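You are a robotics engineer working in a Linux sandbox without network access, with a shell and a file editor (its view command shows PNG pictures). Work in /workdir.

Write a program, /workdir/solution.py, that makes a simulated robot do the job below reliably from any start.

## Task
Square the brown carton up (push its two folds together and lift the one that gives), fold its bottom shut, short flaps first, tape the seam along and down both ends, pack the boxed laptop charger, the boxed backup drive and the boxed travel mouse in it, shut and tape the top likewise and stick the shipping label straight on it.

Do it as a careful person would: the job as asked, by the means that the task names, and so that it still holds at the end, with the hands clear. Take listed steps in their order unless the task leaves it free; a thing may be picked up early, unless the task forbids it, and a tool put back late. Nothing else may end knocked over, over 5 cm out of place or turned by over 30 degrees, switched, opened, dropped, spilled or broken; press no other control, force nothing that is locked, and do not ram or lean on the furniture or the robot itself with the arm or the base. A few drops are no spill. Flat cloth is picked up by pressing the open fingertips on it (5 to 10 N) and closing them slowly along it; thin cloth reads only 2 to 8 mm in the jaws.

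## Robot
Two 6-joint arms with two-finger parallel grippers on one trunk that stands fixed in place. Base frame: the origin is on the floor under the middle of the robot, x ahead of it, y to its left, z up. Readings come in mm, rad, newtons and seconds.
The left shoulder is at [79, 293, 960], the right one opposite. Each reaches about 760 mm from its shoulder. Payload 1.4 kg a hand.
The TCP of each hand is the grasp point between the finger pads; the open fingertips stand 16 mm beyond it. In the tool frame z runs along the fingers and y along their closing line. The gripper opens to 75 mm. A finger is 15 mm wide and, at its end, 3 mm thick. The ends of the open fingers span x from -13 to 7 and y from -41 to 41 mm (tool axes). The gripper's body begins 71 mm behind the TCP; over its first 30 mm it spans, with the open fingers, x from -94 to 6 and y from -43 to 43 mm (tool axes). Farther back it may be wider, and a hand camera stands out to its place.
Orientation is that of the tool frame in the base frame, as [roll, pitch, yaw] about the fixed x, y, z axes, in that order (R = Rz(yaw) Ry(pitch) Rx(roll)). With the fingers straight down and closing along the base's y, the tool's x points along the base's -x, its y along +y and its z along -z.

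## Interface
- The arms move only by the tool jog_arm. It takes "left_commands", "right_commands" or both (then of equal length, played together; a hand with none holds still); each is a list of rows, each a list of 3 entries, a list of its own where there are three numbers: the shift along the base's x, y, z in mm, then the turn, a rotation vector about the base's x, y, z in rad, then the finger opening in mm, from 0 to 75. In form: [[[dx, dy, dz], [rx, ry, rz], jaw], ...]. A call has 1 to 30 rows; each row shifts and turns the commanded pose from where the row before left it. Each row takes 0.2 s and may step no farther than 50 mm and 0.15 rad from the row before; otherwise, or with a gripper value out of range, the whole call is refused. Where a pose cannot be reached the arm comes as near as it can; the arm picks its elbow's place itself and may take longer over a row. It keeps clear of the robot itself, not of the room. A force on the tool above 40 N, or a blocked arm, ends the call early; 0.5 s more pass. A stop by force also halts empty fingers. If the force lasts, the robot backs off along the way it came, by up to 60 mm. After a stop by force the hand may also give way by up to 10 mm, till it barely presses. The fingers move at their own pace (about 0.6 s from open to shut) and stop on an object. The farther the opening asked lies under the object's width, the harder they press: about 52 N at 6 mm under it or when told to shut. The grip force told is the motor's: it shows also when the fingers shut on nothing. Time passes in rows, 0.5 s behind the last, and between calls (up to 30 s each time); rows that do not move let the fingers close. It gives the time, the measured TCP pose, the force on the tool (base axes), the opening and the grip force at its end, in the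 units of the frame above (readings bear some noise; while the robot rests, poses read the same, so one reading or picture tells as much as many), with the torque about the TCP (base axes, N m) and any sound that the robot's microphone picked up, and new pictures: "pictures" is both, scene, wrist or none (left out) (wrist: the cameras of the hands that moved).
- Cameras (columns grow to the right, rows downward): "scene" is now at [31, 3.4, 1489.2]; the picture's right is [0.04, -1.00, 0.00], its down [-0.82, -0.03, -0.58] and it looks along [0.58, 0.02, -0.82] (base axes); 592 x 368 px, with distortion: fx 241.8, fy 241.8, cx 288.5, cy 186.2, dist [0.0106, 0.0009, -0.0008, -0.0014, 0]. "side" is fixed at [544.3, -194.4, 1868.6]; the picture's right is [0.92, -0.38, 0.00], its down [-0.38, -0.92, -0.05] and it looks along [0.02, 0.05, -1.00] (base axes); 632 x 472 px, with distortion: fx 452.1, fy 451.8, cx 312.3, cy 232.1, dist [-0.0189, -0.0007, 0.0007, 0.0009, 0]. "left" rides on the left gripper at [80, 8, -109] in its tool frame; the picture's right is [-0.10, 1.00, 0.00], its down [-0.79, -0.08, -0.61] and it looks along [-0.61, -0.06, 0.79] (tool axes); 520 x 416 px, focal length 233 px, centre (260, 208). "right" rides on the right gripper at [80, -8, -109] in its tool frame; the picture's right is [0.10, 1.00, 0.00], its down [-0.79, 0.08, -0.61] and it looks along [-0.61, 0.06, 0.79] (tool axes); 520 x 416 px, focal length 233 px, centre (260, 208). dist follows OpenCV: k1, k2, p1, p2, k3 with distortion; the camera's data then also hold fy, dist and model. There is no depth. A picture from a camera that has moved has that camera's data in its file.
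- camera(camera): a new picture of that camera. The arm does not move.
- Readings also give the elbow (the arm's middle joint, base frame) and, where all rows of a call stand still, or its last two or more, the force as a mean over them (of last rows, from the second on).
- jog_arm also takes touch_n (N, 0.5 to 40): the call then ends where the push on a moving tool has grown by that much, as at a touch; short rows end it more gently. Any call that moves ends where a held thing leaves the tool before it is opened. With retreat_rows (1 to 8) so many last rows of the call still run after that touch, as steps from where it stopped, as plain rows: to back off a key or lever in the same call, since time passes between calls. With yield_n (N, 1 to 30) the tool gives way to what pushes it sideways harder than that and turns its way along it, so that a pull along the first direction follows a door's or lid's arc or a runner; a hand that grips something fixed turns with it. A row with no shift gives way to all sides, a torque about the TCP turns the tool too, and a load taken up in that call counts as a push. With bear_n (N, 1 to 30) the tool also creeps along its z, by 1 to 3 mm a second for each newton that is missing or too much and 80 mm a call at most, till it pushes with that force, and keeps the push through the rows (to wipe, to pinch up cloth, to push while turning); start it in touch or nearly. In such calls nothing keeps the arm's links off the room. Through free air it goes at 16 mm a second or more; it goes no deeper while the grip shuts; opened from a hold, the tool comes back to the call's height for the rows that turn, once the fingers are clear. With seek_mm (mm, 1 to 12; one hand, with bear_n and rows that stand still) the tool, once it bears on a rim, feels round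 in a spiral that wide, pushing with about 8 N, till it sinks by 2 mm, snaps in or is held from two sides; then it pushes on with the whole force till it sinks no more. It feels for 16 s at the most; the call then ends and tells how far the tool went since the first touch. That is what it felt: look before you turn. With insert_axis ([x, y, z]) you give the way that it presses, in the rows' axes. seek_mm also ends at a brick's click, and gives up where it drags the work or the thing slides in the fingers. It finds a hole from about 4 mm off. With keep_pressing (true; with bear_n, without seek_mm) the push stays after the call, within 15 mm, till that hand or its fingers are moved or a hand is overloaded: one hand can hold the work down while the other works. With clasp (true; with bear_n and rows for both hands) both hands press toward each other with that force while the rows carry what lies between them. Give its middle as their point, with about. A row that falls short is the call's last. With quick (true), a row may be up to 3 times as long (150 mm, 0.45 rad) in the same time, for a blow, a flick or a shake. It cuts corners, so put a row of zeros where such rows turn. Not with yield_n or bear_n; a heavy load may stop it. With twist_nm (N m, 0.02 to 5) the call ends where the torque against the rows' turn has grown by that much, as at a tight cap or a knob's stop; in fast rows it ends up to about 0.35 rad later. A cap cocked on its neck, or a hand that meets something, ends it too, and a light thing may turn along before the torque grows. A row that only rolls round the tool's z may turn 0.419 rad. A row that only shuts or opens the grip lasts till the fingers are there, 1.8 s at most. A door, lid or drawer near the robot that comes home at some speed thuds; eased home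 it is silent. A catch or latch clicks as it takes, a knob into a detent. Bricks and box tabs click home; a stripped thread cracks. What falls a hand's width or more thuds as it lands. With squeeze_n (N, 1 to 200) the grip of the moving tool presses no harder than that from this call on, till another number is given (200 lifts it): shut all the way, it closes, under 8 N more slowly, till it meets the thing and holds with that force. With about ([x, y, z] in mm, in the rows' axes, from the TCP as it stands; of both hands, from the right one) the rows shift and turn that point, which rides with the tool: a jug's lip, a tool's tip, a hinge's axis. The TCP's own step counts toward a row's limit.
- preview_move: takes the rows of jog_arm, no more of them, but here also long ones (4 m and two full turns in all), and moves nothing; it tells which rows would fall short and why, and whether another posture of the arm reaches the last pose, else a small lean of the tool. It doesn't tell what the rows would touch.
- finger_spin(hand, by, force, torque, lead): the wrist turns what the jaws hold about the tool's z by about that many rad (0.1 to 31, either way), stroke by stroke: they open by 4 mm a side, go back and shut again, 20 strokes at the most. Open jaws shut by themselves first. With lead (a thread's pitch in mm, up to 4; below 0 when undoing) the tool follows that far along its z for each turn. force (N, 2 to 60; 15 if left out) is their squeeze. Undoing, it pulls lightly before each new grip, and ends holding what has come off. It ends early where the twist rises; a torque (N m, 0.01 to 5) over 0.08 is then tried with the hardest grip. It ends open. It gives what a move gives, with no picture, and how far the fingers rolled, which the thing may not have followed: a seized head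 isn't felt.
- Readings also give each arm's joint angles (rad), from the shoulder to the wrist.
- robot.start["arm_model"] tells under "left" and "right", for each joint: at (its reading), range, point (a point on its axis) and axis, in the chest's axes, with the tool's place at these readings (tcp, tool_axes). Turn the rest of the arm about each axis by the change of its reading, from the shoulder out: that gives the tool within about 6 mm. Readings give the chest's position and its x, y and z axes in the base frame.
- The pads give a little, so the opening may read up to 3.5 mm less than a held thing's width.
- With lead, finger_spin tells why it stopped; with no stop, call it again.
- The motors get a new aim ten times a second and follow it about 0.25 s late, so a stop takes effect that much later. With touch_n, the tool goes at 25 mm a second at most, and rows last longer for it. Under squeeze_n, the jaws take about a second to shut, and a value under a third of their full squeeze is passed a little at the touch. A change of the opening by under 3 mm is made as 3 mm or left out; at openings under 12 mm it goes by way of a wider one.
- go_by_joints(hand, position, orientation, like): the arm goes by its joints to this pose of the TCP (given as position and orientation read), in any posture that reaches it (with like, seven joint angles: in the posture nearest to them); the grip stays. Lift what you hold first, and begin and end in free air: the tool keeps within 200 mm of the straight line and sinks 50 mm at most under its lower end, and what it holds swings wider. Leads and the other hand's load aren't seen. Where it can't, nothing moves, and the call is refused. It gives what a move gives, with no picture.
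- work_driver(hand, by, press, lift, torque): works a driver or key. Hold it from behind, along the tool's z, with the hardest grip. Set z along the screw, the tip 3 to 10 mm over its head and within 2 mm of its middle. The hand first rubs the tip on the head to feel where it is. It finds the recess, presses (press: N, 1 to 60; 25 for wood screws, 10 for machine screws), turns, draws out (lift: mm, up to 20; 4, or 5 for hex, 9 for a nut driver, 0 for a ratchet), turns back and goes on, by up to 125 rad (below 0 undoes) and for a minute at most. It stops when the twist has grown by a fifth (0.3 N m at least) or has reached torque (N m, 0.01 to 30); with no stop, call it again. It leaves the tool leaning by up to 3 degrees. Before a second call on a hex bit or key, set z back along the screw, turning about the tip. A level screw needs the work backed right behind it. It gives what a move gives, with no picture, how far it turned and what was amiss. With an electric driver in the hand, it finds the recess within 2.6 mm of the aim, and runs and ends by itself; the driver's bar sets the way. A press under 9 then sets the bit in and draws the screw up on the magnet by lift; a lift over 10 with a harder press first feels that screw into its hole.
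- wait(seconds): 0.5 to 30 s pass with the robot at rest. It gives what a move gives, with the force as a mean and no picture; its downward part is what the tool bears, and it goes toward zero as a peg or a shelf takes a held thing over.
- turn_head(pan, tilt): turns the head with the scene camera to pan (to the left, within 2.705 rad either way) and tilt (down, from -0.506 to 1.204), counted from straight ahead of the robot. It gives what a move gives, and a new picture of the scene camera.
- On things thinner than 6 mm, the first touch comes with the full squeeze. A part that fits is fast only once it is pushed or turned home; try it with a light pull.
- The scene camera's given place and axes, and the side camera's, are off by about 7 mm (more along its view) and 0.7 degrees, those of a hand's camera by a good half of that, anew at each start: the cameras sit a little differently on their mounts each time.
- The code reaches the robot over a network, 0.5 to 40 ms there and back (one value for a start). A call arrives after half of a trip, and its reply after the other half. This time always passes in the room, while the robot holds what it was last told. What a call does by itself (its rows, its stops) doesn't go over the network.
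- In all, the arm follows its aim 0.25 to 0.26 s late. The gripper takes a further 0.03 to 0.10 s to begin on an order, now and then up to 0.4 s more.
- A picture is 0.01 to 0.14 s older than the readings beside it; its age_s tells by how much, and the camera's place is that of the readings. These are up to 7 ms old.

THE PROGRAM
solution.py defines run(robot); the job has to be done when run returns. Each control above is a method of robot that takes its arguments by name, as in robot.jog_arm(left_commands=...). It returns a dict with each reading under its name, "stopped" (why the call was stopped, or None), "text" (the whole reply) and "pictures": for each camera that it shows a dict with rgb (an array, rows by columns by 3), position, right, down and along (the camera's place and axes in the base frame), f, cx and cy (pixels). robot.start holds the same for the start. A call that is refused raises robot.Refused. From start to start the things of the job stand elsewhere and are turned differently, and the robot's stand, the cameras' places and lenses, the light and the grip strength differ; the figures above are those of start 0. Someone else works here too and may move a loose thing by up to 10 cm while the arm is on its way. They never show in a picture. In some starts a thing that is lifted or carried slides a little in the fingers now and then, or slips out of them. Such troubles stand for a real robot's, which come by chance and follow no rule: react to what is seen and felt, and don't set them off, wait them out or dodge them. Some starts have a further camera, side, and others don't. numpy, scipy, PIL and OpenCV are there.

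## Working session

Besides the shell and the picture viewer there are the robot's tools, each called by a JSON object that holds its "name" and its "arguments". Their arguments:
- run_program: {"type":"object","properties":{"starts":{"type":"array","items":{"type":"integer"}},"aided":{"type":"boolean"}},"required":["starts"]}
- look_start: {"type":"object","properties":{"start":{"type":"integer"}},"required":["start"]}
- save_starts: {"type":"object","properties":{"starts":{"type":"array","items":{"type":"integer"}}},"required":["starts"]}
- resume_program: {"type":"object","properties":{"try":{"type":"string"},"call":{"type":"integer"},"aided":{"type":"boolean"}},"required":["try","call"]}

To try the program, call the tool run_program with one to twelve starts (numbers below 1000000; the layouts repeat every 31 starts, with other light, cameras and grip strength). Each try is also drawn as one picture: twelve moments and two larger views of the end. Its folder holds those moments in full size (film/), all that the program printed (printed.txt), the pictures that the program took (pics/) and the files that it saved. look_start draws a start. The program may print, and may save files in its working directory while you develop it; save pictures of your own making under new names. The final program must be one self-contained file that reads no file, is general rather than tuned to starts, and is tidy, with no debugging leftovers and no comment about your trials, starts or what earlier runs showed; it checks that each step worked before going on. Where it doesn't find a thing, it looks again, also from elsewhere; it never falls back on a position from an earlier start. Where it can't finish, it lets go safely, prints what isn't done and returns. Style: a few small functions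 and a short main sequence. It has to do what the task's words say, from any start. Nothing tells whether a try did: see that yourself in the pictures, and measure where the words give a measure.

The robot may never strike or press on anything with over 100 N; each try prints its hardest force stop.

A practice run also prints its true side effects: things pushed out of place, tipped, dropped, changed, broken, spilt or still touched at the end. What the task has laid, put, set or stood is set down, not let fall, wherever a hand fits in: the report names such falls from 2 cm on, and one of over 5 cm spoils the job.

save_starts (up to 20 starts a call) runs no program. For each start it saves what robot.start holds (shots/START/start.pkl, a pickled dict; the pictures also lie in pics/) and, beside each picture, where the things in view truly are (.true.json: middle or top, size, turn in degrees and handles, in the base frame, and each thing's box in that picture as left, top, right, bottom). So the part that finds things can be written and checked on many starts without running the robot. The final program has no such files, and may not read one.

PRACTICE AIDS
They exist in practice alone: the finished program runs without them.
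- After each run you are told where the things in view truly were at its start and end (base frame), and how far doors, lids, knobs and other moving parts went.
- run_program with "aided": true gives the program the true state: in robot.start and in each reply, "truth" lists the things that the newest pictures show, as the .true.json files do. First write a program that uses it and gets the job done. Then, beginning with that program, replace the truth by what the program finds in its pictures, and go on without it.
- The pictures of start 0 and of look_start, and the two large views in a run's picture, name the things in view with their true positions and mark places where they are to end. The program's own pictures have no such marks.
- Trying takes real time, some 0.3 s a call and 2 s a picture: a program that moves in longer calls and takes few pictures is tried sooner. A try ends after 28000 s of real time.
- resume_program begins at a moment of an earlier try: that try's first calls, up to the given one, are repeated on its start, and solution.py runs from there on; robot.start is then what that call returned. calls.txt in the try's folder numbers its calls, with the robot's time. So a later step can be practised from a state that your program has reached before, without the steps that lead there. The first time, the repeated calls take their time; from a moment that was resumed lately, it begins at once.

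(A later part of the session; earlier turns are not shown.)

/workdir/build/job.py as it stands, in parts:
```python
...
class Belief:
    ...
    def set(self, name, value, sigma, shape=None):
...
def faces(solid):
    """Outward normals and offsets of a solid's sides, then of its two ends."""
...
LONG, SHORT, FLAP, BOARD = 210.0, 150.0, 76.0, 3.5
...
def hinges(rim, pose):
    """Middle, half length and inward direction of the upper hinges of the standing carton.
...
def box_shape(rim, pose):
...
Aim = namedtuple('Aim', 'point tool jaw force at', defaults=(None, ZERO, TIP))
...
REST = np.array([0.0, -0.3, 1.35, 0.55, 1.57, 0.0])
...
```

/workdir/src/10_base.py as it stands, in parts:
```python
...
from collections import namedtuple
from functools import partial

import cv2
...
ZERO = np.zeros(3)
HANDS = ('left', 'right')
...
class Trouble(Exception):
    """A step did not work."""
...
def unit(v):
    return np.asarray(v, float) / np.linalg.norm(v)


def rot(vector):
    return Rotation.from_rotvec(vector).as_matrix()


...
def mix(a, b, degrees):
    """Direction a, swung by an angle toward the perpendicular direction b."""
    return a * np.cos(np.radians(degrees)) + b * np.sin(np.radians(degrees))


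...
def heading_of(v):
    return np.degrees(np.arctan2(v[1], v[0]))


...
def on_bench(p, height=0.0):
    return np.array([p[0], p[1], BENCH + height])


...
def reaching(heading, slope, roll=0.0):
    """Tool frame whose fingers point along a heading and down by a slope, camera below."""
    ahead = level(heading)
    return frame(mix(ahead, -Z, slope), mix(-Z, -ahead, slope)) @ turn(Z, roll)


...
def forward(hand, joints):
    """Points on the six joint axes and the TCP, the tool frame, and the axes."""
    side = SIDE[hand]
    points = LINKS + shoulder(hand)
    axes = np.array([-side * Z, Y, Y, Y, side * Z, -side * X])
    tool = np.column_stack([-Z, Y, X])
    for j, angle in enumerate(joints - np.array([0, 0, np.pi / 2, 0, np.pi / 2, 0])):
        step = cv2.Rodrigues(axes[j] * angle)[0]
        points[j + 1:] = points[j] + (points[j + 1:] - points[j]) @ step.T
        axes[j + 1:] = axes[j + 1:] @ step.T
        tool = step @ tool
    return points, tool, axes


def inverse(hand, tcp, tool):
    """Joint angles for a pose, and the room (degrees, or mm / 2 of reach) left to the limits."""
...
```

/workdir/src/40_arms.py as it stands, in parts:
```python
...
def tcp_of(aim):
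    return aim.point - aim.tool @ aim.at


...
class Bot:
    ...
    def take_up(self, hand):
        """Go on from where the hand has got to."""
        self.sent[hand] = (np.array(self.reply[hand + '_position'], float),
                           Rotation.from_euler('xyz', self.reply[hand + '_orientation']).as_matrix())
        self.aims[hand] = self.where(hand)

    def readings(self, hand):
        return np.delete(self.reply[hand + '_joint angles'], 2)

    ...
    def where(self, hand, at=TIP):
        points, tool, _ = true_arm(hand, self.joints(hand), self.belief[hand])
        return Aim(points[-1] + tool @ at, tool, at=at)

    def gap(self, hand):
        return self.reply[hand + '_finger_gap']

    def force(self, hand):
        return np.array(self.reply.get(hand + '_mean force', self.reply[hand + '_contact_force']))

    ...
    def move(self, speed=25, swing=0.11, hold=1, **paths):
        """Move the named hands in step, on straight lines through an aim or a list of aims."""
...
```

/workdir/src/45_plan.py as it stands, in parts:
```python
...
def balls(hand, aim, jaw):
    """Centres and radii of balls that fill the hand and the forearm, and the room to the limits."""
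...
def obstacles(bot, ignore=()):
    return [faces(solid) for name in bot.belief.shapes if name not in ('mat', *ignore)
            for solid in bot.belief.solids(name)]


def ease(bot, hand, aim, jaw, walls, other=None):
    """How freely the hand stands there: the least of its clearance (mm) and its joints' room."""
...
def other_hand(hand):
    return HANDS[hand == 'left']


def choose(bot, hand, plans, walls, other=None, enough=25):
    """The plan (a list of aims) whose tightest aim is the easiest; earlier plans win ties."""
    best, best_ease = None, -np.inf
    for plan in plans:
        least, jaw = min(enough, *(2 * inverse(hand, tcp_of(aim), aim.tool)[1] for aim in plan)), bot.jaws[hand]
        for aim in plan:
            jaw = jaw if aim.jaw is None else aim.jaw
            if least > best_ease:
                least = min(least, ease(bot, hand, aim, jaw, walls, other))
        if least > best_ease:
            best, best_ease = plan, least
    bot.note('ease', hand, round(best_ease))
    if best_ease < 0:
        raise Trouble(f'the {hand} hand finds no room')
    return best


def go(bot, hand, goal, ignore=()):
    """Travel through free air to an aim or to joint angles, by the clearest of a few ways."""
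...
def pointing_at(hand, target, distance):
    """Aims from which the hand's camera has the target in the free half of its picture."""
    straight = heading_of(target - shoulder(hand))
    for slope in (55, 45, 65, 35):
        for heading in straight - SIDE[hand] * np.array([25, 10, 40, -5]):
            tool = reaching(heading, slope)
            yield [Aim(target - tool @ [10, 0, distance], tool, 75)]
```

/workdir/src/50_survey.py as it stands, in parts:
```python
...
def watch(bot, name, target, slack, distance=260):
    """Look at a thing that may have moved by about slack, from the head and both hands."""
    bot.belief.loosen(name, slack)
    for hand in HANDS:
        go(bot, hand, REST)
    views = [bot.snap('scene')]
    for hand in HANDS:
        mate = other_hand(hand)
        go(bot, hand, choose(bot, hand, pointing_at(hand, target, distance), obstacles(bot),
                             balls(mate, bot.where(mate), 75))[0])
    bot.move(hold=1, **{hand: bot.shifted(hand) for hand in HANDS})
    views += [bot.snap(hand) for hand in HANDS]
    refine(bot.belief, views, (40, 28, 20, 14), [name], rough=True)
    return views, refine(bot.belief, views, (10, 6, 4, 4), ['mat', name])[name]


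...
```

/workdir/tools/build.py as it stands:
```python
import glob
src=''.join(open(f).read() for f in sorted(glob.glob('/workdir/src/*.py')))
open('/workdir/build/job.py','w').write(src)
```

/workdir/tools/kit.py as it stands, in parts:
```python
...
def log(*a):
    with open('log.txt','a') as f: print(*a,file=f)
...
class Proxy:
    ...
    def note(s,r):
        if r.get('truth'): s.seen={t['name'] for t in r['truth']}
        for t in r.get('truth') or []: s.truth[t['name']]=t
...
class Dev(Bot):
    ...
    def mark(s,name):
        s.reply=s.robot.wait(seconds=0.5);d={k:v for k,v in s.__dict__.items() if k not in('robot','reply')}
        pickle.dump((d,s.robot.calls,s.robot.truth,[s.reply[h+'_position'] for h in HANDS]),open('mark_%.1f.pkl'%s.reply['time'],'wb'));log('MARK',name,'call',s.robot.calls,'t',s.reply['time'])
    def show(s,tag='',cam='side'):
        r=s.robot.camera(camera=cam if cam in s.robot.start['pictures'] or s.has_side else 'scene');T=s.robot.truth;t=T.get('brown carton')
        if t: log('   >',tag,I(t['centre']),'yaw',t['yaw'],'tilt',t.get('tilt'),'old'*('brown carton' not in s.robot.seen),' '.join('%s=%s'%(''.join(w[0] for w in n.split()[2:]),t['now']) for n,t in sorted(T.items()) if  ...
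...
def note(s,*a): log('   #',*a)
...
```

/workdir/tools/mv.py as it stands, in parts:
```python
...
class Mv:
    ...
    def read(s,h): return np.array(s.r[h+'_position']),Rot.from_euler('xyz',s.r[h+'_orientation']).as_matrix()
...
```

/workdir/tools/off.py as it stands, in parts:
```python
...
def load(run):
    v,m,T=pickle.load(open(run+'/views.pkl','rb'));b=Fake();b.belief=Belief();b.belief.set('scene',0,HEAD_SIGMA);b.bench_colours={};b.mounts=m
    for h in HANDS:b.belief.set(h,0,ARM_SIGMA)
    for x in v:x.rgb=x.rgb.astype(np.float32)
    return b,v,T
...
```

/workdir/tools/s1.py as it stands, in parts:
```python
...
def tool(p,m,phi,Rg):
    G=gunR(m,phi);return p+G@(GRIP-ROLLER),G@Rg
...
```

```bash
cd /workdir; python3 - <<'E'
s=open('/workdir/src/45_plan.py').read()
a=s.index('def choose');b=s.index('def go(')
s=s[:a]+'''def choose(bot, hand, plans, scenes, beside=(None,), enough=25):
    """The plan (a list of aims) whose tightest aim is the easiest; earlier plans win ties.

    scenes are the obstacles, and beside the other hand's aims, at each step of a plan.
    """
    mate = other_hand(hand)
    others = [aim and balls(mate, aim, bot.jaws[mate] if aim.jaw is None else aim.jaw) for aim in beside]
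    best, best_ease = None, -np.inf
    for plan in plans:
        least, jaw = enough, bot.jaws[hand]
        for aim in plan:
            if least > best_ease:
                least = min(least, 2 * inverse(hand, tcp_of(aim), aim.tool)[1])
        for aim, walls, other in zip(plan, cycle(scenes), cycle(others)):
            jaw = jaw if aim.jaw is None else aim.jaw
            if least > best_ease:
                least = min(least, ease(bot, hand, aim, jaw, walls, other))
        if least > best_ease:
            best, best_ease = plan, least
    bot.note('ease', hand, round(best_ease), describe(best[0].tool))
    if best_ease < 0:
        raise Trouble(f'the {hand} hand finds no room')
    return best


def describe(tool):
    heading, slope = heading_of(tool[:, 2]), np.degrees(np.arcsin(-tool[2, 2]))
    return round(heading), round(slope), round(heading_of((reaching(heading, slope).T @ tool)[:, 0]))


TOOLS = [reaching(heading, slope, roll) for slope in (60, 70, 50, 80, 40, 30, 20)
         for heading in range(-140, 141, 20) for roll in range(-180, 180, 30)]


'''+s[b:]
open('/workdir/src/45_plan.py','w').write(s)
s=open('/workdir/src/10_base.py').read().replace("from functools import partial","from functools import partial\nfrom itertools import cycle")
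s=s.replace("    return Rotation.from_rotvec(vector).as_matrix()","    return cv2.Rodrigues(np.asarray(vector, float))[0]").replace("cv2.Rodrigues(axes[j] * angle)[0]","rot(axes[j] * angle)")
open('/workdir/src/10_base.py','w').write(s)
s=open('/workdir/src/50_survey.py').read()
s=s.replace("""        mate = other_hand(hand)
        go(bot, hand, choose(bot, hand, pointing_at(hand, target, distance), obstacles(bot),
                             balls(mate, bot.where(mate), 75))[0])""","""        go(bot, hand, choose(bot, hand, pointing_at(hand, target, distance), [obstacles(bot)],
                             [bot.where(other_hand(hand))])[0])""")
open('/workdir/src/50_survey.py','w').write(s)
E
cat > src/64_flaps.py <<'E'


# ---------------------------------------------------------------- folding flaps

LEFT_END, RIGHT_END, NEAR, FAR = range(4)


def rim(bot):
    return bot.belief.shapes['carton'].args[0]


def on_flap(bot, flap, angle, reach, along=0.0, off=0.0):
    """A point off the outer face of an upper flap that is folded in by an angle."""
    middle, half, inward = hinges(rim(bot), bot.belief['carton'])[flap]
    return middle + along * unit(half) + reach * mix(Z, inward, angle) + (BOARD + off) * mix(-inward, Z, angle)


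def scene_with(bot, angles):
    """The obstacles as they are once some flaps stand at other angles."""
    pose = bot.belief['carton']
    pose[4 + np.array(list(angles), int)] = list(angles.values())
    return obstacles(bot, ['carton']) + [faces(solid) for solid in box_shape(rim(bot), pose)]


def believe_flaps(bot, angles):
    for flap, angle in angles.items():
        bot.belief.mean[bot.belief.slots['carton'][4 + flap]] = angle


def start_short_flaps(bot):
    """Fold both short flaps in at once, so that the two pushes cancel."""
    steps = [(0, 25), (0, 3), (25, 3), (50, 3), (75, 3), (90, 3)]
    scenes = [scene_with(bot, {LEFT_END: angle, RIGHT_END: angle}) for angle, _ in steps]
    paths, beside = {}, [None]
    for hand, flap in zip(HANDS, (LEFT_END, RIGHT_END)):
        points = [on_flap(bot, flap, angle, 58 - angle / 4, off=off) for angle, off in steps]
        beside = paths[hand] = choose(bot, hand, ([Aim(p, tool, 0) for p in points] for tool in TOOLS), scenes, beside)
    for hand in HANDS:
        go(bot, hand, paths[hand][0])
    for k in range(1, len(steps)):
        bot.move(8, **{hand: path[k] for hand, path in paths.items()})
        bot.show(steps[k][0])
    bot.move(15, **{hand: [path[-3], path[-3]._replace(point=path[0].point + 40 * Z)] for hand, path in paths.items()})
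    believe_flaps(bot, {LEFT_END: 55, RIGHT_END: 55})


def crease_short_flap(bot, hand, flap, deepest, hold=3):
    """Press a short flap far into the carton, so that it stays down."""
    steps = [(55, 60), (55, 5), (90, 3), (115, 3), (deepest, 3)]
    points = [on_flap(bot, flap, angle, 55, off=min(off, 5)) + (off > 5) * off * Z for angle, off in steps]
    path = choose(bot, hand, ([Aim(p, tool, 0) for p in points] for tool in TOOLS),
                  [scene_with(bot, {flap: angle}) for angle, _ in steps])
    go(bot, hand, path[0])
    bot.move(12, hold=hold, **{hand: path[1:]})
    bot.show('pressed')
    bot.move(20, **{hand: path[-2::-1]})
    bot.show('let go')
    go(bot, hand, REST)
    believe_flaps(bot, {flap: 85})
E
python3 tools/build.py; cat > solution.py <<'E'
import sys; sys.path.insert(0,'/workdir/tools')
from kit import *
@guard
def run(b):
    b.robot.wait(seconds=20);b.show('waited')
    start_short_flaps(b);b.show('released')
    log(watch(b,'carton',on_bench(b.belief['carton'],140),[10,10,6,10,10,10,5,5])[1],b.belief['carton']);b.show();b.mark('shorts')
    go(b,'right',REST);crease_short_flap(b,'left',LEFT_END,135);crease_short_flap(b,'right',RIGHT_END,120,28);b.show();b.mark('creased')
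E
cat >> tools/kit.py <<'E'
class DryRobot:
    "kinematic stand-in: goes exactly where it is told"
    Refused=RuntimeError
    def __init__(s,b): s.b=b;s.truth={};s.seen=set();s.calls=0;s.t=0;s.start=dict(pictures={})
    def reply(s,**k):
        r=dict(time=s.t,stopped=None,text='')
        for h in HANDS:
            p,R=s.b.sent[h];r.update({h+'_position':p,h+'_orientation':Rotation.from_matrix(R).as_euler('xyz'),h+'_joint angles':np.insert(inverse(h,p,R)[0],2,0),h+'_finger_gap':max(s.b.jaws[h],s.gap),h+'_contact_force':ZERO})
        return r
    gap=0
    def jog_arm(s,**k): s.t+=.5+.2*len(k.get('left_commands',k.get('right_commands')));return s.reply()
    wait=reply
def dry(run,name=-1):
    "state of a checkpoint with a kinematic robot; pictures are skipped"
    f=sorted(glob.glob('/workdir/runs/%s*/mark_*.pkl'%run),key=lambda f:float(f.split('mark_')[1][:-4]))[name];d,n,T,pos=pickle.load(open(f,'rb'))
    b=Dev.__new__(Dev);b.__dict__.update(d);b.robot=DryRobot(b);b.robot.truth=T;b.reply=b.robot.reply();b.show=b.mark=lambda *a:None;b.snap=lambda c:None
    job.refine=lambda bel,v,r,names=None,rough=False:dict.fromkeys(bel.shapes,.6)
    os.chdir('/tmp');open('log.txt','w');return b
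E
cat > /tmp/d.py <<'E'
import sys;sys.path.insert(0,'/workdir/tools')
from kit import *
b=dry('035');t=time.time();start_short_flaps(b);b.belief.mean[b.belief.slots['carton'][3]]=-3;go(b,'right',REST);crease_short_flap(b,'left',LEFT_END,135);crease_short_flap(b,'right',RIGHT_END,120,28);print(time.time()-t)
E
python3 /tmp/d.py; grep "#\|!!" /tmp/log.txt
```

```text
1.785968542098999
   # ease left 25 (-80, 30, -90)
   # ease right 24 (60, 30, 90)
   # ease left 4 (-40, 50, -60)
   # ease right 18 (0, 80, 60)
```

```bash
cd /workdir && ls && cat solution.py && wc -l src/*.py tools/*.py
```

```text
build
pics
runs
shots
solution.py
src
start0
tools
v
import sys; sys.path.insert(0,'/workdir/tools')
from kit import *
@guard
def run(b):
    b.robot.wait(seconds=20);b.show('waited')
    start_short_flaps(b);b.show('released')
    log(watch(b,'carton',on_bench(b.belief['carton'],140),[10,10,6,10,10,10,5,5])[1],b.belief['carton']);b.show();b.mark('shorts')
    go(b,'right',REST);crease_short_flap(b,'left',LEFT_END,135);crease_short_flap(b,'right',RIGHT_END,120,28);b.show();b.mark('creased')
   138 src/10_base.py
   320 src/20_sight.py
    83 src/30_things.py
   145 src/40_arms.py
   100 src/45_plan.py
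    76 src/50_survey.py
    35 src/60_gun.py
   107 src/62_square.py
    59 src/64_flaps.py
    31 tools/ba0.py
    61 tools/ba1.py
    34 tools/ba2.py
    59 tools/ba3.py
    52 tools/ba4.py
    48 tools/ba5.py
    15 tools/bl.py
     3 tools/build.py
    15 tools/cam.py
    29 tools/col.py
    50 tools/design.py
    71 tools/dev.py
    44 tools/edge.py
    37 tools/exp_sq.py
    49 tools/exp_sq2.py
    23 tools/exp_tip.py
    43 tools/geo.py
    14 tools/kfit.py
    39 tools/kin.py
    89 tools/kit.py
     6 tools/last.py
    24 tools/lay.py
    23 tools/layouts.py
    14 tools/mont.py
   102 tools/mv.py
    27 tools/off.py
    23 tools/s1.py
    17 tools/s2.py
    26 tools/s3.py
    20 tools/s4.py
    41 tools/steps.py
  2192 total
```

```bash
cd /workdir && cat src/64_flaps.py src/62_square.py src/40_arms.py
```

```text
# ---------------------------------------------------------------- folding flaps

LEFT_END, RIGHT_END, NEAR, FAR = range(4)


def rim(bot):
    return bot.belief.shapes['carton'].args[0]


def on_flap(bot, flap, angle, reach, along=0.0, off=0.0):
    """A point off the outer face of an upper flap that is folded in by an angle."""
    middle, half, inward = hinges(rim(bot), bot.belief['carton'])[flap]
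    return middle + along * unit(half) + reach * mix(Z, inward, angle) + (BOARD + off) * mix(-inward, Z, angle)


def scene_with(bot, angles):
    """The obstacles as they are once some flaps stand at other angles."""
    pose = bot.belief['carton']
    pose[4 + np.array(list(angles), int)] = list(angles.values())
    return obstacles(bot, ['carton']) + [faces(solid) for solid in box_shape(rim(bot), pose)]


def believe_flaps(bot, angles):
    for flap, angle in angles.items():
        bot.belief.mean[bot.belief.slots['carton'][4 + flap]] = angle


def start_short_flaps(bot):
    """Fold both short flaps in at once, so that the two pushes cancel."""
    steps = [(0, 25), (0, 3), (25, 3), (50, 3), (75, 3), (90, 3)]
    scenes = [scene_with(bot, {LEFT_END: angle, RIGHT_END: angle}) for angle, _ in steps]
    paths, beside = {}, [None]
    for hand, flap in zip(HANDS, (LEFT_END, RIGHT_END)):
        points = [on_flap(bot, flap, angle, 58 - angle / 4, off=off) for angle, off in steps]
        beside = paths[hand] = choose(bot, hand, ([Aim(p, tool, 0) for p in points] for tool in TOOLS), scenes, beside)
    for hand in HANDS:
        go(bot, hand, paths[hand][0])
    for k in range(1, len(steps)):
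        bot.move(8, **{hand: path[k] for hand, path in paths.items()})
        bot.show(steps[k][0])
    bot.move(15, **{hand: [path[-3], path[-3]._replace(point=path[0].point + 40 * Z)] for hand, path in paths.items()})
    believe_flaps(bot, {LEFT_END: 55, RIGHT_END: 55})


def crease_short_flap(bot, hand, flap, deepest, hold=3):
    """Press a short flap far into the carton, so that it stays down."""
    steps = [(55, 60), (55, 5), (90, 3), (115, 3), (deepest, 3)]
    points = [on_flap(bot, flap, angle, 55, off=min(off, 5)) + (off > 5) * off * Z for angle, off in steps]
    path = choose(bot, hand, ([Aim(p, tool, 0) for p in points] for tool in TOOLS),
                  [scene_with(bot, {flap: angle}) for angle, _ in steps])
    go(bot, hand, path[0])
    bot.move(12, hold=hold, **{hand: path[1:]})
    bot.show('pressed')
    bot.move(20, **{hand: path[-2::-1]})
    bot.show('let go')
    go(bot, hand, REST)
    believe_flaps(bot, {flap: 85})


# ---------------------------------------------------------------- squaring the carton up

def lower_tip(tool, jaw):
    return TIP - (jaw / 2 + 3) * Y * np.sign(tool[2, 1])


def toward_low_fold(pose, slope):
    """Frame of the right hand as it works on the high fold."""
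    heading = min(pose[2] + 180, 72)
    return frame(mix(level(heading), -Z, slope), level(heading + 90))


def stop_low_fold(bot):
    """Stand the left fingertips on the bench, as a stop for the low fold."""
    pose = bot.belief['carton']
    _, u, v = placed(pose)
    tool = frame(mix(u, -Z, 55), -v)
    stop = Aim(on_bench(creases(pose)[0] - 11 * u), tool, 0, at=lower_tip(tool, 0))
    go(bot, 'left', stop._replace(point=stop.point + 70 * Z))
    bot.move(15, left=stop._replace(point=stop.point + 6 * Z))
    bot.move(5, left=stop._replace(force=-3 * Z))
    bot.move(left=stop._replace(force=6 * u - 16 * Z))


def crack(bot, push):
    """Push the high fold toward the stop with a finger's edge, and lift it till the carton gives."""
    pose = bot.belief['carton']
    u = level(pose[2])
    high, tool = creases(pose)[2], toward_low_fold(pose, 55)
    under = lower_tip(tool, 0)
    edge, beside = 2 * TIP - under, on_bench(high + 18 * u)
    go(bot, 'right', Aim(beside + 70 * Z, tool, 0, at=under))
    bot.move(15, right=Aim(beside + 6 * Z, tool, at=under))
    bot.move(5, right=Aim(beside - 3 * Z, tool, None, -2 * Z, under))
    height = high[2] + 0.5 + bot.where('right', under).point[2] - BENCH
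    for _ in range(4):
        bot.move(12, hold=0, right=Aim(high + 30 * u + Z, tool, at=edge))
        bot.move(7, right=[Aim(high + out * u, tool, at=edge) for out in (25, -15)])
        miss = bot.where('right', edge).point[2] - height
        if abs(miss) < 1.3:
            break
        high[2] -= 0.8 * miss
    for force in (7, push):
        start = bot.where('right', edge).point
        bot.move(right=Aim(start, tool, None, -force * u - Z, edge))
    for angle in (8, 14, 20, 26, 36, 46):
        given = np.linalg.norm(bot.where('right', edge).point - start + 360 * u) < 349
        if angle < 30 or given:
            point = start + SHORT * (mix(u, Z, angle) - mix(u, Z, 2))
            bot.move(8, right=Aim(point, tool, None, -(6 if given else push) * mix(u, Z, angle / 2.5), edge))
    bot.move(12, right=Aim(start + 8 * u + 25 * Z, tool, at=edge))
    bot.move(right=Aim(start + 30 * u + 80 * Z, tool, 34, at=edge))
    bot.belief.mean[bot.belief.slots['carton'][3]] = 16 if given else 2
    glance(bot, 'right', 'carton', [5, 5, 2, 6], (30, 20, 12, 6, 4))
    bot.note('cracked', given, bot.belief['carton'])
    return bot.belief['carton'][3] > 7


def fold_over(bot):
    """Fork the high fold and swing it up and well past square, so that it springs back to square."""
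    pose = bot.belief['carton']
    u = level(pose[2])
    foot = creases(pose)[1]

    def fork(angle, force, out=0):
        slope = max(50, np.degrees(np.arccos(0.65 * np.sin(np.radians(angle)))) * (angle > 90))
        tool = toward_low_fold(pose, slope)
        point = foot + (153 - min(22, 4 + angle / 2)) * mix(u, Z, angle) + 2 * mix(-Z, u, angle)
        return Aim(point + out * u, tool, 34, force, lower_tip(tool, 28))
    bot.move(15, right=[fork(pose[3], ZERO, 25), fork(pose[3], ZERO), fork(pose[3], -5 * u)])
    bot.move(10, right=[fork(angle, -5 * u) for angle in np.linspace(pose[3], 75, 5)[1:]]
             + [fork(90, -4 * u - 8 * Z)])
    bot.move(left=bot.shifted('left', -6 * u + 4 * Z, force=ZERO))
    bot.move(left=bot.shifted('left', -70 * u + 100 * Z))
    go(bot, 'left', REST)
    bot.move(10, right=[fork(angle, -2 * u - 12 * Z) for angle in (105, 120, 130, 140)])
    bot.show('over')
    bot.move(12, right=[fork(angle, -6 * Z) for angle in (125, 110, 95)] + [fork(88, ZERO)])
    bot.move(15, right=bot.shifted('right', 60 * u + 45 * Z))
    bot.belief.mean[bot.belief.slots['carton'][3]] = 87
    bot.note('tube', watch(bot, 'carton', on_bench(pose, 80), [10, 10, 5, 5])[1], bot.belief['carton'])


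def tip_up(bot, place):
    """Lift the squared carton by its upper long bottom flap, and stand it on its top flaps."""
    pose = bot.belief['carton']
    ahead = placed(pose)[2]
    hinge = np.mean(creases(pose)[2:], 0) + BOARD / 2 * Z - WALL / 2 * ahead

    def pinch(hinge, ahead, slope, jaw=None):
        tool = frame(mix(ahead, -Z, slope), np.cross(ahead, Z))
        return Aim(hinge - 42 * tool[:, 2], tool, jaw, at=ZERO)
    go(bot, 'left', REST)
    go(bot, 'right', pinch(hinge - 85 * ahead + 30 * Z, ahead, 35, 75))
    bot.move(15, right=[pinch(hinge - back * ahead - down * Z, ahead, 32) for back, down in ((75, 12), (0, 12), (0, 0))])
    if not 0.7 < bot.grip('right', 0) < 8:
        bot.note('gap', bot.gap('right'))
    bot.move(12, right=pinch(hinge + 50 * Z + 10 * ahead, ahead, 55))
    ahead = level(place[2] - 90)
    foot = on_bench(place) - 78 * ahead
    bot.move(12, hold=2, right=pinch(foot + 244 * mix(Z, ahead, 8), ahead, 72))
    bot.move(8, right=[pinch(foot + 228 * mix(Z, ahead, angle), ahead, 72) for angle in (12, 22, 32, 40)])
    bot.grip('right', 40)
    bot.move(15, right=bot.shifted('right', 70 * Z - 45 * ahead))
    bot.belief.set('carton', [*place, 0, 0, 0, 0, -12], [1] * 8, partial(box_shape, UPSIDE_DOWN))


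# ---------------------------------------------------------------- moving the arms

Aim = namedtuple('Aim', 'point tool jaw force at', defaults=(None, ZERO, TIP))
Aim.__doc__ = 'The tool point at goes to point and exerts force there; jaw None leaves the grip.'
GIVE = np.r_[[0.28] * 3, [0.03] * 3]
REST = np.array([0.0, -0.3, 1.35, 0.55, 1.57, 0.0])


def tcp_of(aim):
    return aim.point - aim.tool @ aim.at


def aim_of(hand, joints):
    points, tool, _ = forward(hand, joints)
    return Aim(points[-1] + tool @ TIP, tool)


def between(a, b, share):
    start = tcp_of(a) + a.tool @ b.at
    return Aim(start + share * (b.point - start), rot(share * rotvec(b.tool @ a.tool.T)) @ a.tool,
               b.jaw, a.force + share * (b.force - a.force), b.at)


class Bot:
    """The robot, with its arms' errors taken out as far as the pictures have shown them."""

    def __init__(self, robot):
        self.robot, self.reply, self.belief = robot, robot.start, Belief()
        self.belief.set('scene', 0, HEAD_SIGMA)
        self.mounts, self.sent, self.aims, self.bench_colours = {}, {}, {}, {}
        self.jaws = dict.fromkeys(HANDS, 75.0)
        self.loads = dict.fromkeys(HANDS, (0.0, ZERO))
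        for hand in HANDS:
            self.belief.set(hand, 0, ARM_SIGMA)
            self.take_up(hand)
            (tcp, tool), (eye, axes) = self.sent[hand], camera_pose(robot.start['pictures'][hand])
            self.mounts[hand] = tool.T @ (eye - tcp), tool.T @ axes

    def note(self, *words):
        pass

    def take_up(self, hand):
        """Go on from where the hand has got to."""
        self.sent[hand] = (np.array(self.reply[hand + '_position'], float),
                           Rotation.from_euler('xyz', self.reply[hand + '_orientation']).as_matrix())
        self.aims[hand] = self.where(hand)

    def readings(self, hand):
        return np.delete(self.reply[hand + '_joint angles'], 2)

    def joints(self, hand):
        """The joint readings, less what the links give under load."""
        return self.readings(hand) - GIVE * (inverse(hand, *self.sent[hand])[0] - self.readings(hand))

    def where(self, hand, at=TIP):
        points, tool, _ = true_arm(hand, self.joints(hand), self.belief[hand])
        return Aim(points[-1] + tool @ at, tool, at=at)

    def gap(self, hand):
        return self.reply[hand + '_finger_gap']

    def force(self, hand):
        return np.array(self.reply.get(hand + '_mean force', self.reply[hand + '_contact_force']))

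    def shifted(self, hand, shift=ZERO, **changes):
        return self.aims[hand]._replace(point=self.aims[hand].point + shift, **{'jaw': None, **changes})

    def command(self, hand, aim):
        """The joint command that brings the true tool to the aim, bearing its force and load."""
        errors = self.belief[hand]
        joints = inverse(hand, tcp_of(aim) - errors[6:9], aim.tool)[0]
        points, _, axes = forward(hand, joints)
        weight, middle = self.loads[hand]
        moments = (np.cross(aim.point - points[:6], aim.force)
                   + np.cross(tcp_of(aim) + aim.tool @ middle - points[:6], weight * Z))
        bearing = (1 + GIVE) * (axes * moments).sum(1) / STIFFNESS
        return joints - errors[:6] - droop(hand, joints) + bearing

    def move(self, speed=25, swing=0.11, hold=1, **paths):
        """Move the named hands in step, on straight lines through an aim or a list of aims."""
        paths = {hand: path if isinstance(path, list) else [path] for hand, path in paths.items()}
        steps = {hand: [] for hand in paths}
        for stage in zip(*paths.values()):
            legs = [(hand, self.aims[hand], goal) for hand, goal in zip(paths, stage)]
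            count = int(max(max(np.linalg.norm(b.point - between(a, b, 0).point) / speed,
                                np.linalg.norm(rotvec(b.tool @ a.tool.T)) / swing,
                                np.linalg.norm(b.force - a.force) / 4) for _, a, b in legs) + 0.999) or 1
            for hand, a, b in legs:
                steps[hand] += [(self.command(hand, between(a, b, (k + 1) / count)), b.jaw) for k in range(count)]
                self.aims[hand] = b
        self.play(steps, hold)

    def travel(self, hold=1, **goals):
        """Move the named hands through free air by their joints, to aims or joint angles."""
        legs = {}
        for hand, goal in goals.items():
            goal = goal if isinstance(goal, Aim) else aim_of(hand, goal)
            legs[hand] = inverse(hand, *self.sent[hand])[0], self.command(hand, goal), goal.jaw
            self.aims[hand] = goal
        count = int(max(abs(b - a) @ [9, 6, 6, 5, 5, 4] for a, b, _ in legs.values()) * 0.8) + 2
        shares = (1 - np.cos(np.pi * np.arange(1, count + 1) / count)) / 4 + np.arange(1, count + 1) / count / 2
        self.play({hand: [(a + share * (b - a), jaw) for share in shares]
                   for hand, (a, b, jaw) in legs.items()}, hold)

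    def grip(self, hand, jaw):
        self.move(hold=3, **{hand: self.shifted(hand, jaw=jaw)})
        return self.gap(hand)

    def play(self, steps, hold):
        """Send joint commands as rows; a call that is cut short is a trouble."""
        rows = {hand: [] for hand in steps}
        for stage in zip(*steps.values()):
            changes = {}
            for hand, (joints, jaw) in zip(steps, stage):
                points, tool, _ = forward(hand, np.clip(joints, JOINT_MIN + [0, 0, 0.15, 0, 0, 0] + 0.005,
                                                        JOINT_MAX - 0.005))
                changes[hand] = points[-1] - self.sent[hand][0], rotvec(tool @ self.sent[hand][1].T)
                self.sent[hand] = points[-1], tool
                self.jaws[hand] = self.jaws[hand] if jaw is None else float(jaw)
            parts = int(max(max(np.linalg.norm(shift) / 49, np.linalg.norm(spin) / 0.147)
                            for shift, spin in changes.values())) + 1
            for hand, (shift, spin) in changes.items():
                rows[hand] += [[(shift / parts).tolist(), (spin / parts).tolist(), self.jaws[hand]]] * parts
        for hand in rows:
            rows[hand] += [[[0, 0, 0], [0, 0, 0], self.jaws[hand]]] * hold
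        for first in range(0, len(rows[hand]), 30):
            self.reply = self.robot.jog_arm(
                pictures='none', **{hand + '_commands': rows[hand][first:first + 30] for hand in rows})
            if self.reply['stopped'] or 'out of reach' in self.reply['text']:
                for hand in rows:
                    self.take_up(hand)
                raise Trouble(self.reply['stopped'] or 'a pose is out of reach')

    def snap(self, camera):
        picture = self.robot.camera(camera=camera)['pictures'][camera]
        if camera == 'scene':
            view = View(camera, picture)
        else:
            view = View(camera, picture, self.joints(camera), self.mounts[camera])
        view.place(self.belief)
        if camera in self.bench_colours:
            view.classify(self.bench_colours[camera])
        return view
```

{"name": "run_program", "arguments": {"starts": []}}

```text
refused: 1 to 12 whole numbers below 1000000
```

{"name": "resume_program", "arguments": {"try": "035_start1", "call": 117, "aided": true}}

```text
start 1: the program crashed; ended at 250 s after 0 calls; force stops 0; side effects: none; picture: runs/036_start1/film.png
truly, at the start (base frame, mm): brown carton middle [450.0, -115.0, 742.0], turned -90.0 degrees; boxed laptop charger middle [350.0, 186.0, 757.0], turned 62.0 degrees; brown carton inside top [410.0, -115.0, 818.0], turned -90.0 degrees; boxed backup drive middle [489.0, 132.0, 752.0], turned -122.0 degrees; boxed travel mouse middle [402.0, 323.0, 758.0], turned 32.0 degrees; shipping label middle [614.0, 120.0, 815.0], turned -90.0 degrees; brown carton left bottom flap middle [370.0, -85.0, 748.0], turned to 0.0 degrees (shut 90.0, open 0.0); brown carton front bottom flap middle [366.0, -115.0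, 742.0], turned to 0.0 degrees (shut 90.0, open 0.0); brown carton left wall middle [450.0, -85.0, 748.0], turned to 2.0 degrees (shut 90.0, open 0.0); brown carton back bottom flap middle [366.0, -265.0, 751.0], turned to 0.0 degrees (shut 90.0, open 0.0); brown carton back wall middle [450.0, -265.0, 751.0], turned to 178.0 degrees (shut 90.0, open 0.0); brown carton left top flap middle [530.0, -85.0, 748.0], turned to 0.0 degrees (shut 90.0, open 0.0); brown carton front top flap middle [534.0, -115.0, 742.0], turned to 0.0 degrees (shut 90.0, open 0.0); brown carton back top flap middle [534.0, -265.0, 751.0], turned to 0.0 degrees (shut 90.0, open 0.0); label feeder middle [640.0, 120.0, 777.0], turned -90.0 degrees
truly, at the end (base frame, mm): brown carton middle [353.0, -177.0, 861.0], turned -71.0 degrees; boxed laptop charger middle [350.0, 186.0, 757.0], turned 62.0 degrees; brown carton inside top [425.0, -152.0, 901.0], turned -71.0 degrees; boxed backup drive middle [489.0, 132.0, 752.0], turned -122.0 degrees; boxed travel mouse middle [402.0, 323.0, 758.0], turned 32.0 degrees; shipping label middle [614.0, 120.0, 815.0], turned -90.0 degrees; brown carton left bottom flap middle [394.0, -71.0, 941.0], turned to 0.0 degrees (shut 90.0, open 0.0); brown carton front bottom flap middle [353.0, -177.0, 945.0], turned to 0.0 degrees (shut 90.0, open 0.0); brown carton right bottom flap middle [464.0, -274.0, 941.0], turned to -1.4 degrees (shut 90.0, open 0.0); brown carton left wall middle [394.0, -71.0, 861.0], turned to 74.3 degrees (shut 90.0, open 0.0); brown carton back bottom flap middle [505.0, -166.0, 945.0], turned to 1.2 degrees (shut 90.0, open 0.0); brown carton back wall middle [506.0, -166.0, 861.0], turned to 105.7 degrees (shut 90.0,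 open 0.0); brown carton right wall middle [464.0, -273.0, 861.0], turned to 74.3 degrees (shut 90.0, open 0.0); brown carton left top flap middle [394.0, -71.0, 782.0], turned to 0.2 degrees (shut 90.0, open 0.0); brown carton front top flap middle [353.0, -177.0, 778.0], turned to 1.0 degrees (shut 90.0, open 0.0); brown carton back top flap middle [505.0, -166.0, 778.0], turned to 0.7 degrees (shut 90.0, open 0.0)
truly, parts that move: brown carton left bottom flap turns from 90 (shut) to 0 (open) degrees: 0 at the start, 0 to 0 on the way, 0 at the end; brown carton front bottom flap turns from 90 (shut) to 0 (open) degrees: 0 at the start, 0 to 0 on the way, 0 at the end; brown carton left wall turns from 90 (shut) to 0 (open) degrees: 2 at the start, 2 to 135 on the way, 74.3 at the end; brown carton back bottom flap turns from 90 (shut) to 0 (open) degrees: 0 at the start, -25 to 17 on the way, 1.2 at the end; brown carton back wall turns from 90 (shut) to 0 (open) degrees: 178 at the start, 45 to 178 on the way, 105.7 at the end; brown carton left top flap turns from 90 (shut) to 0 (open) degrees: 0 at the start, 0 to 3.4 on the way, 0.2 at the end; brown carton front top flap turns from 90 (shut) to 0 (open) degrees: 0 at the start, -0.1 to 4.7 on the way, 1 at the end; brown carton back top flap turns from 90 (shut) to 0 (open) degrees: 0 at the start, -0.8 to 3 on the way, 0.7 at the end
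NO STATE
```

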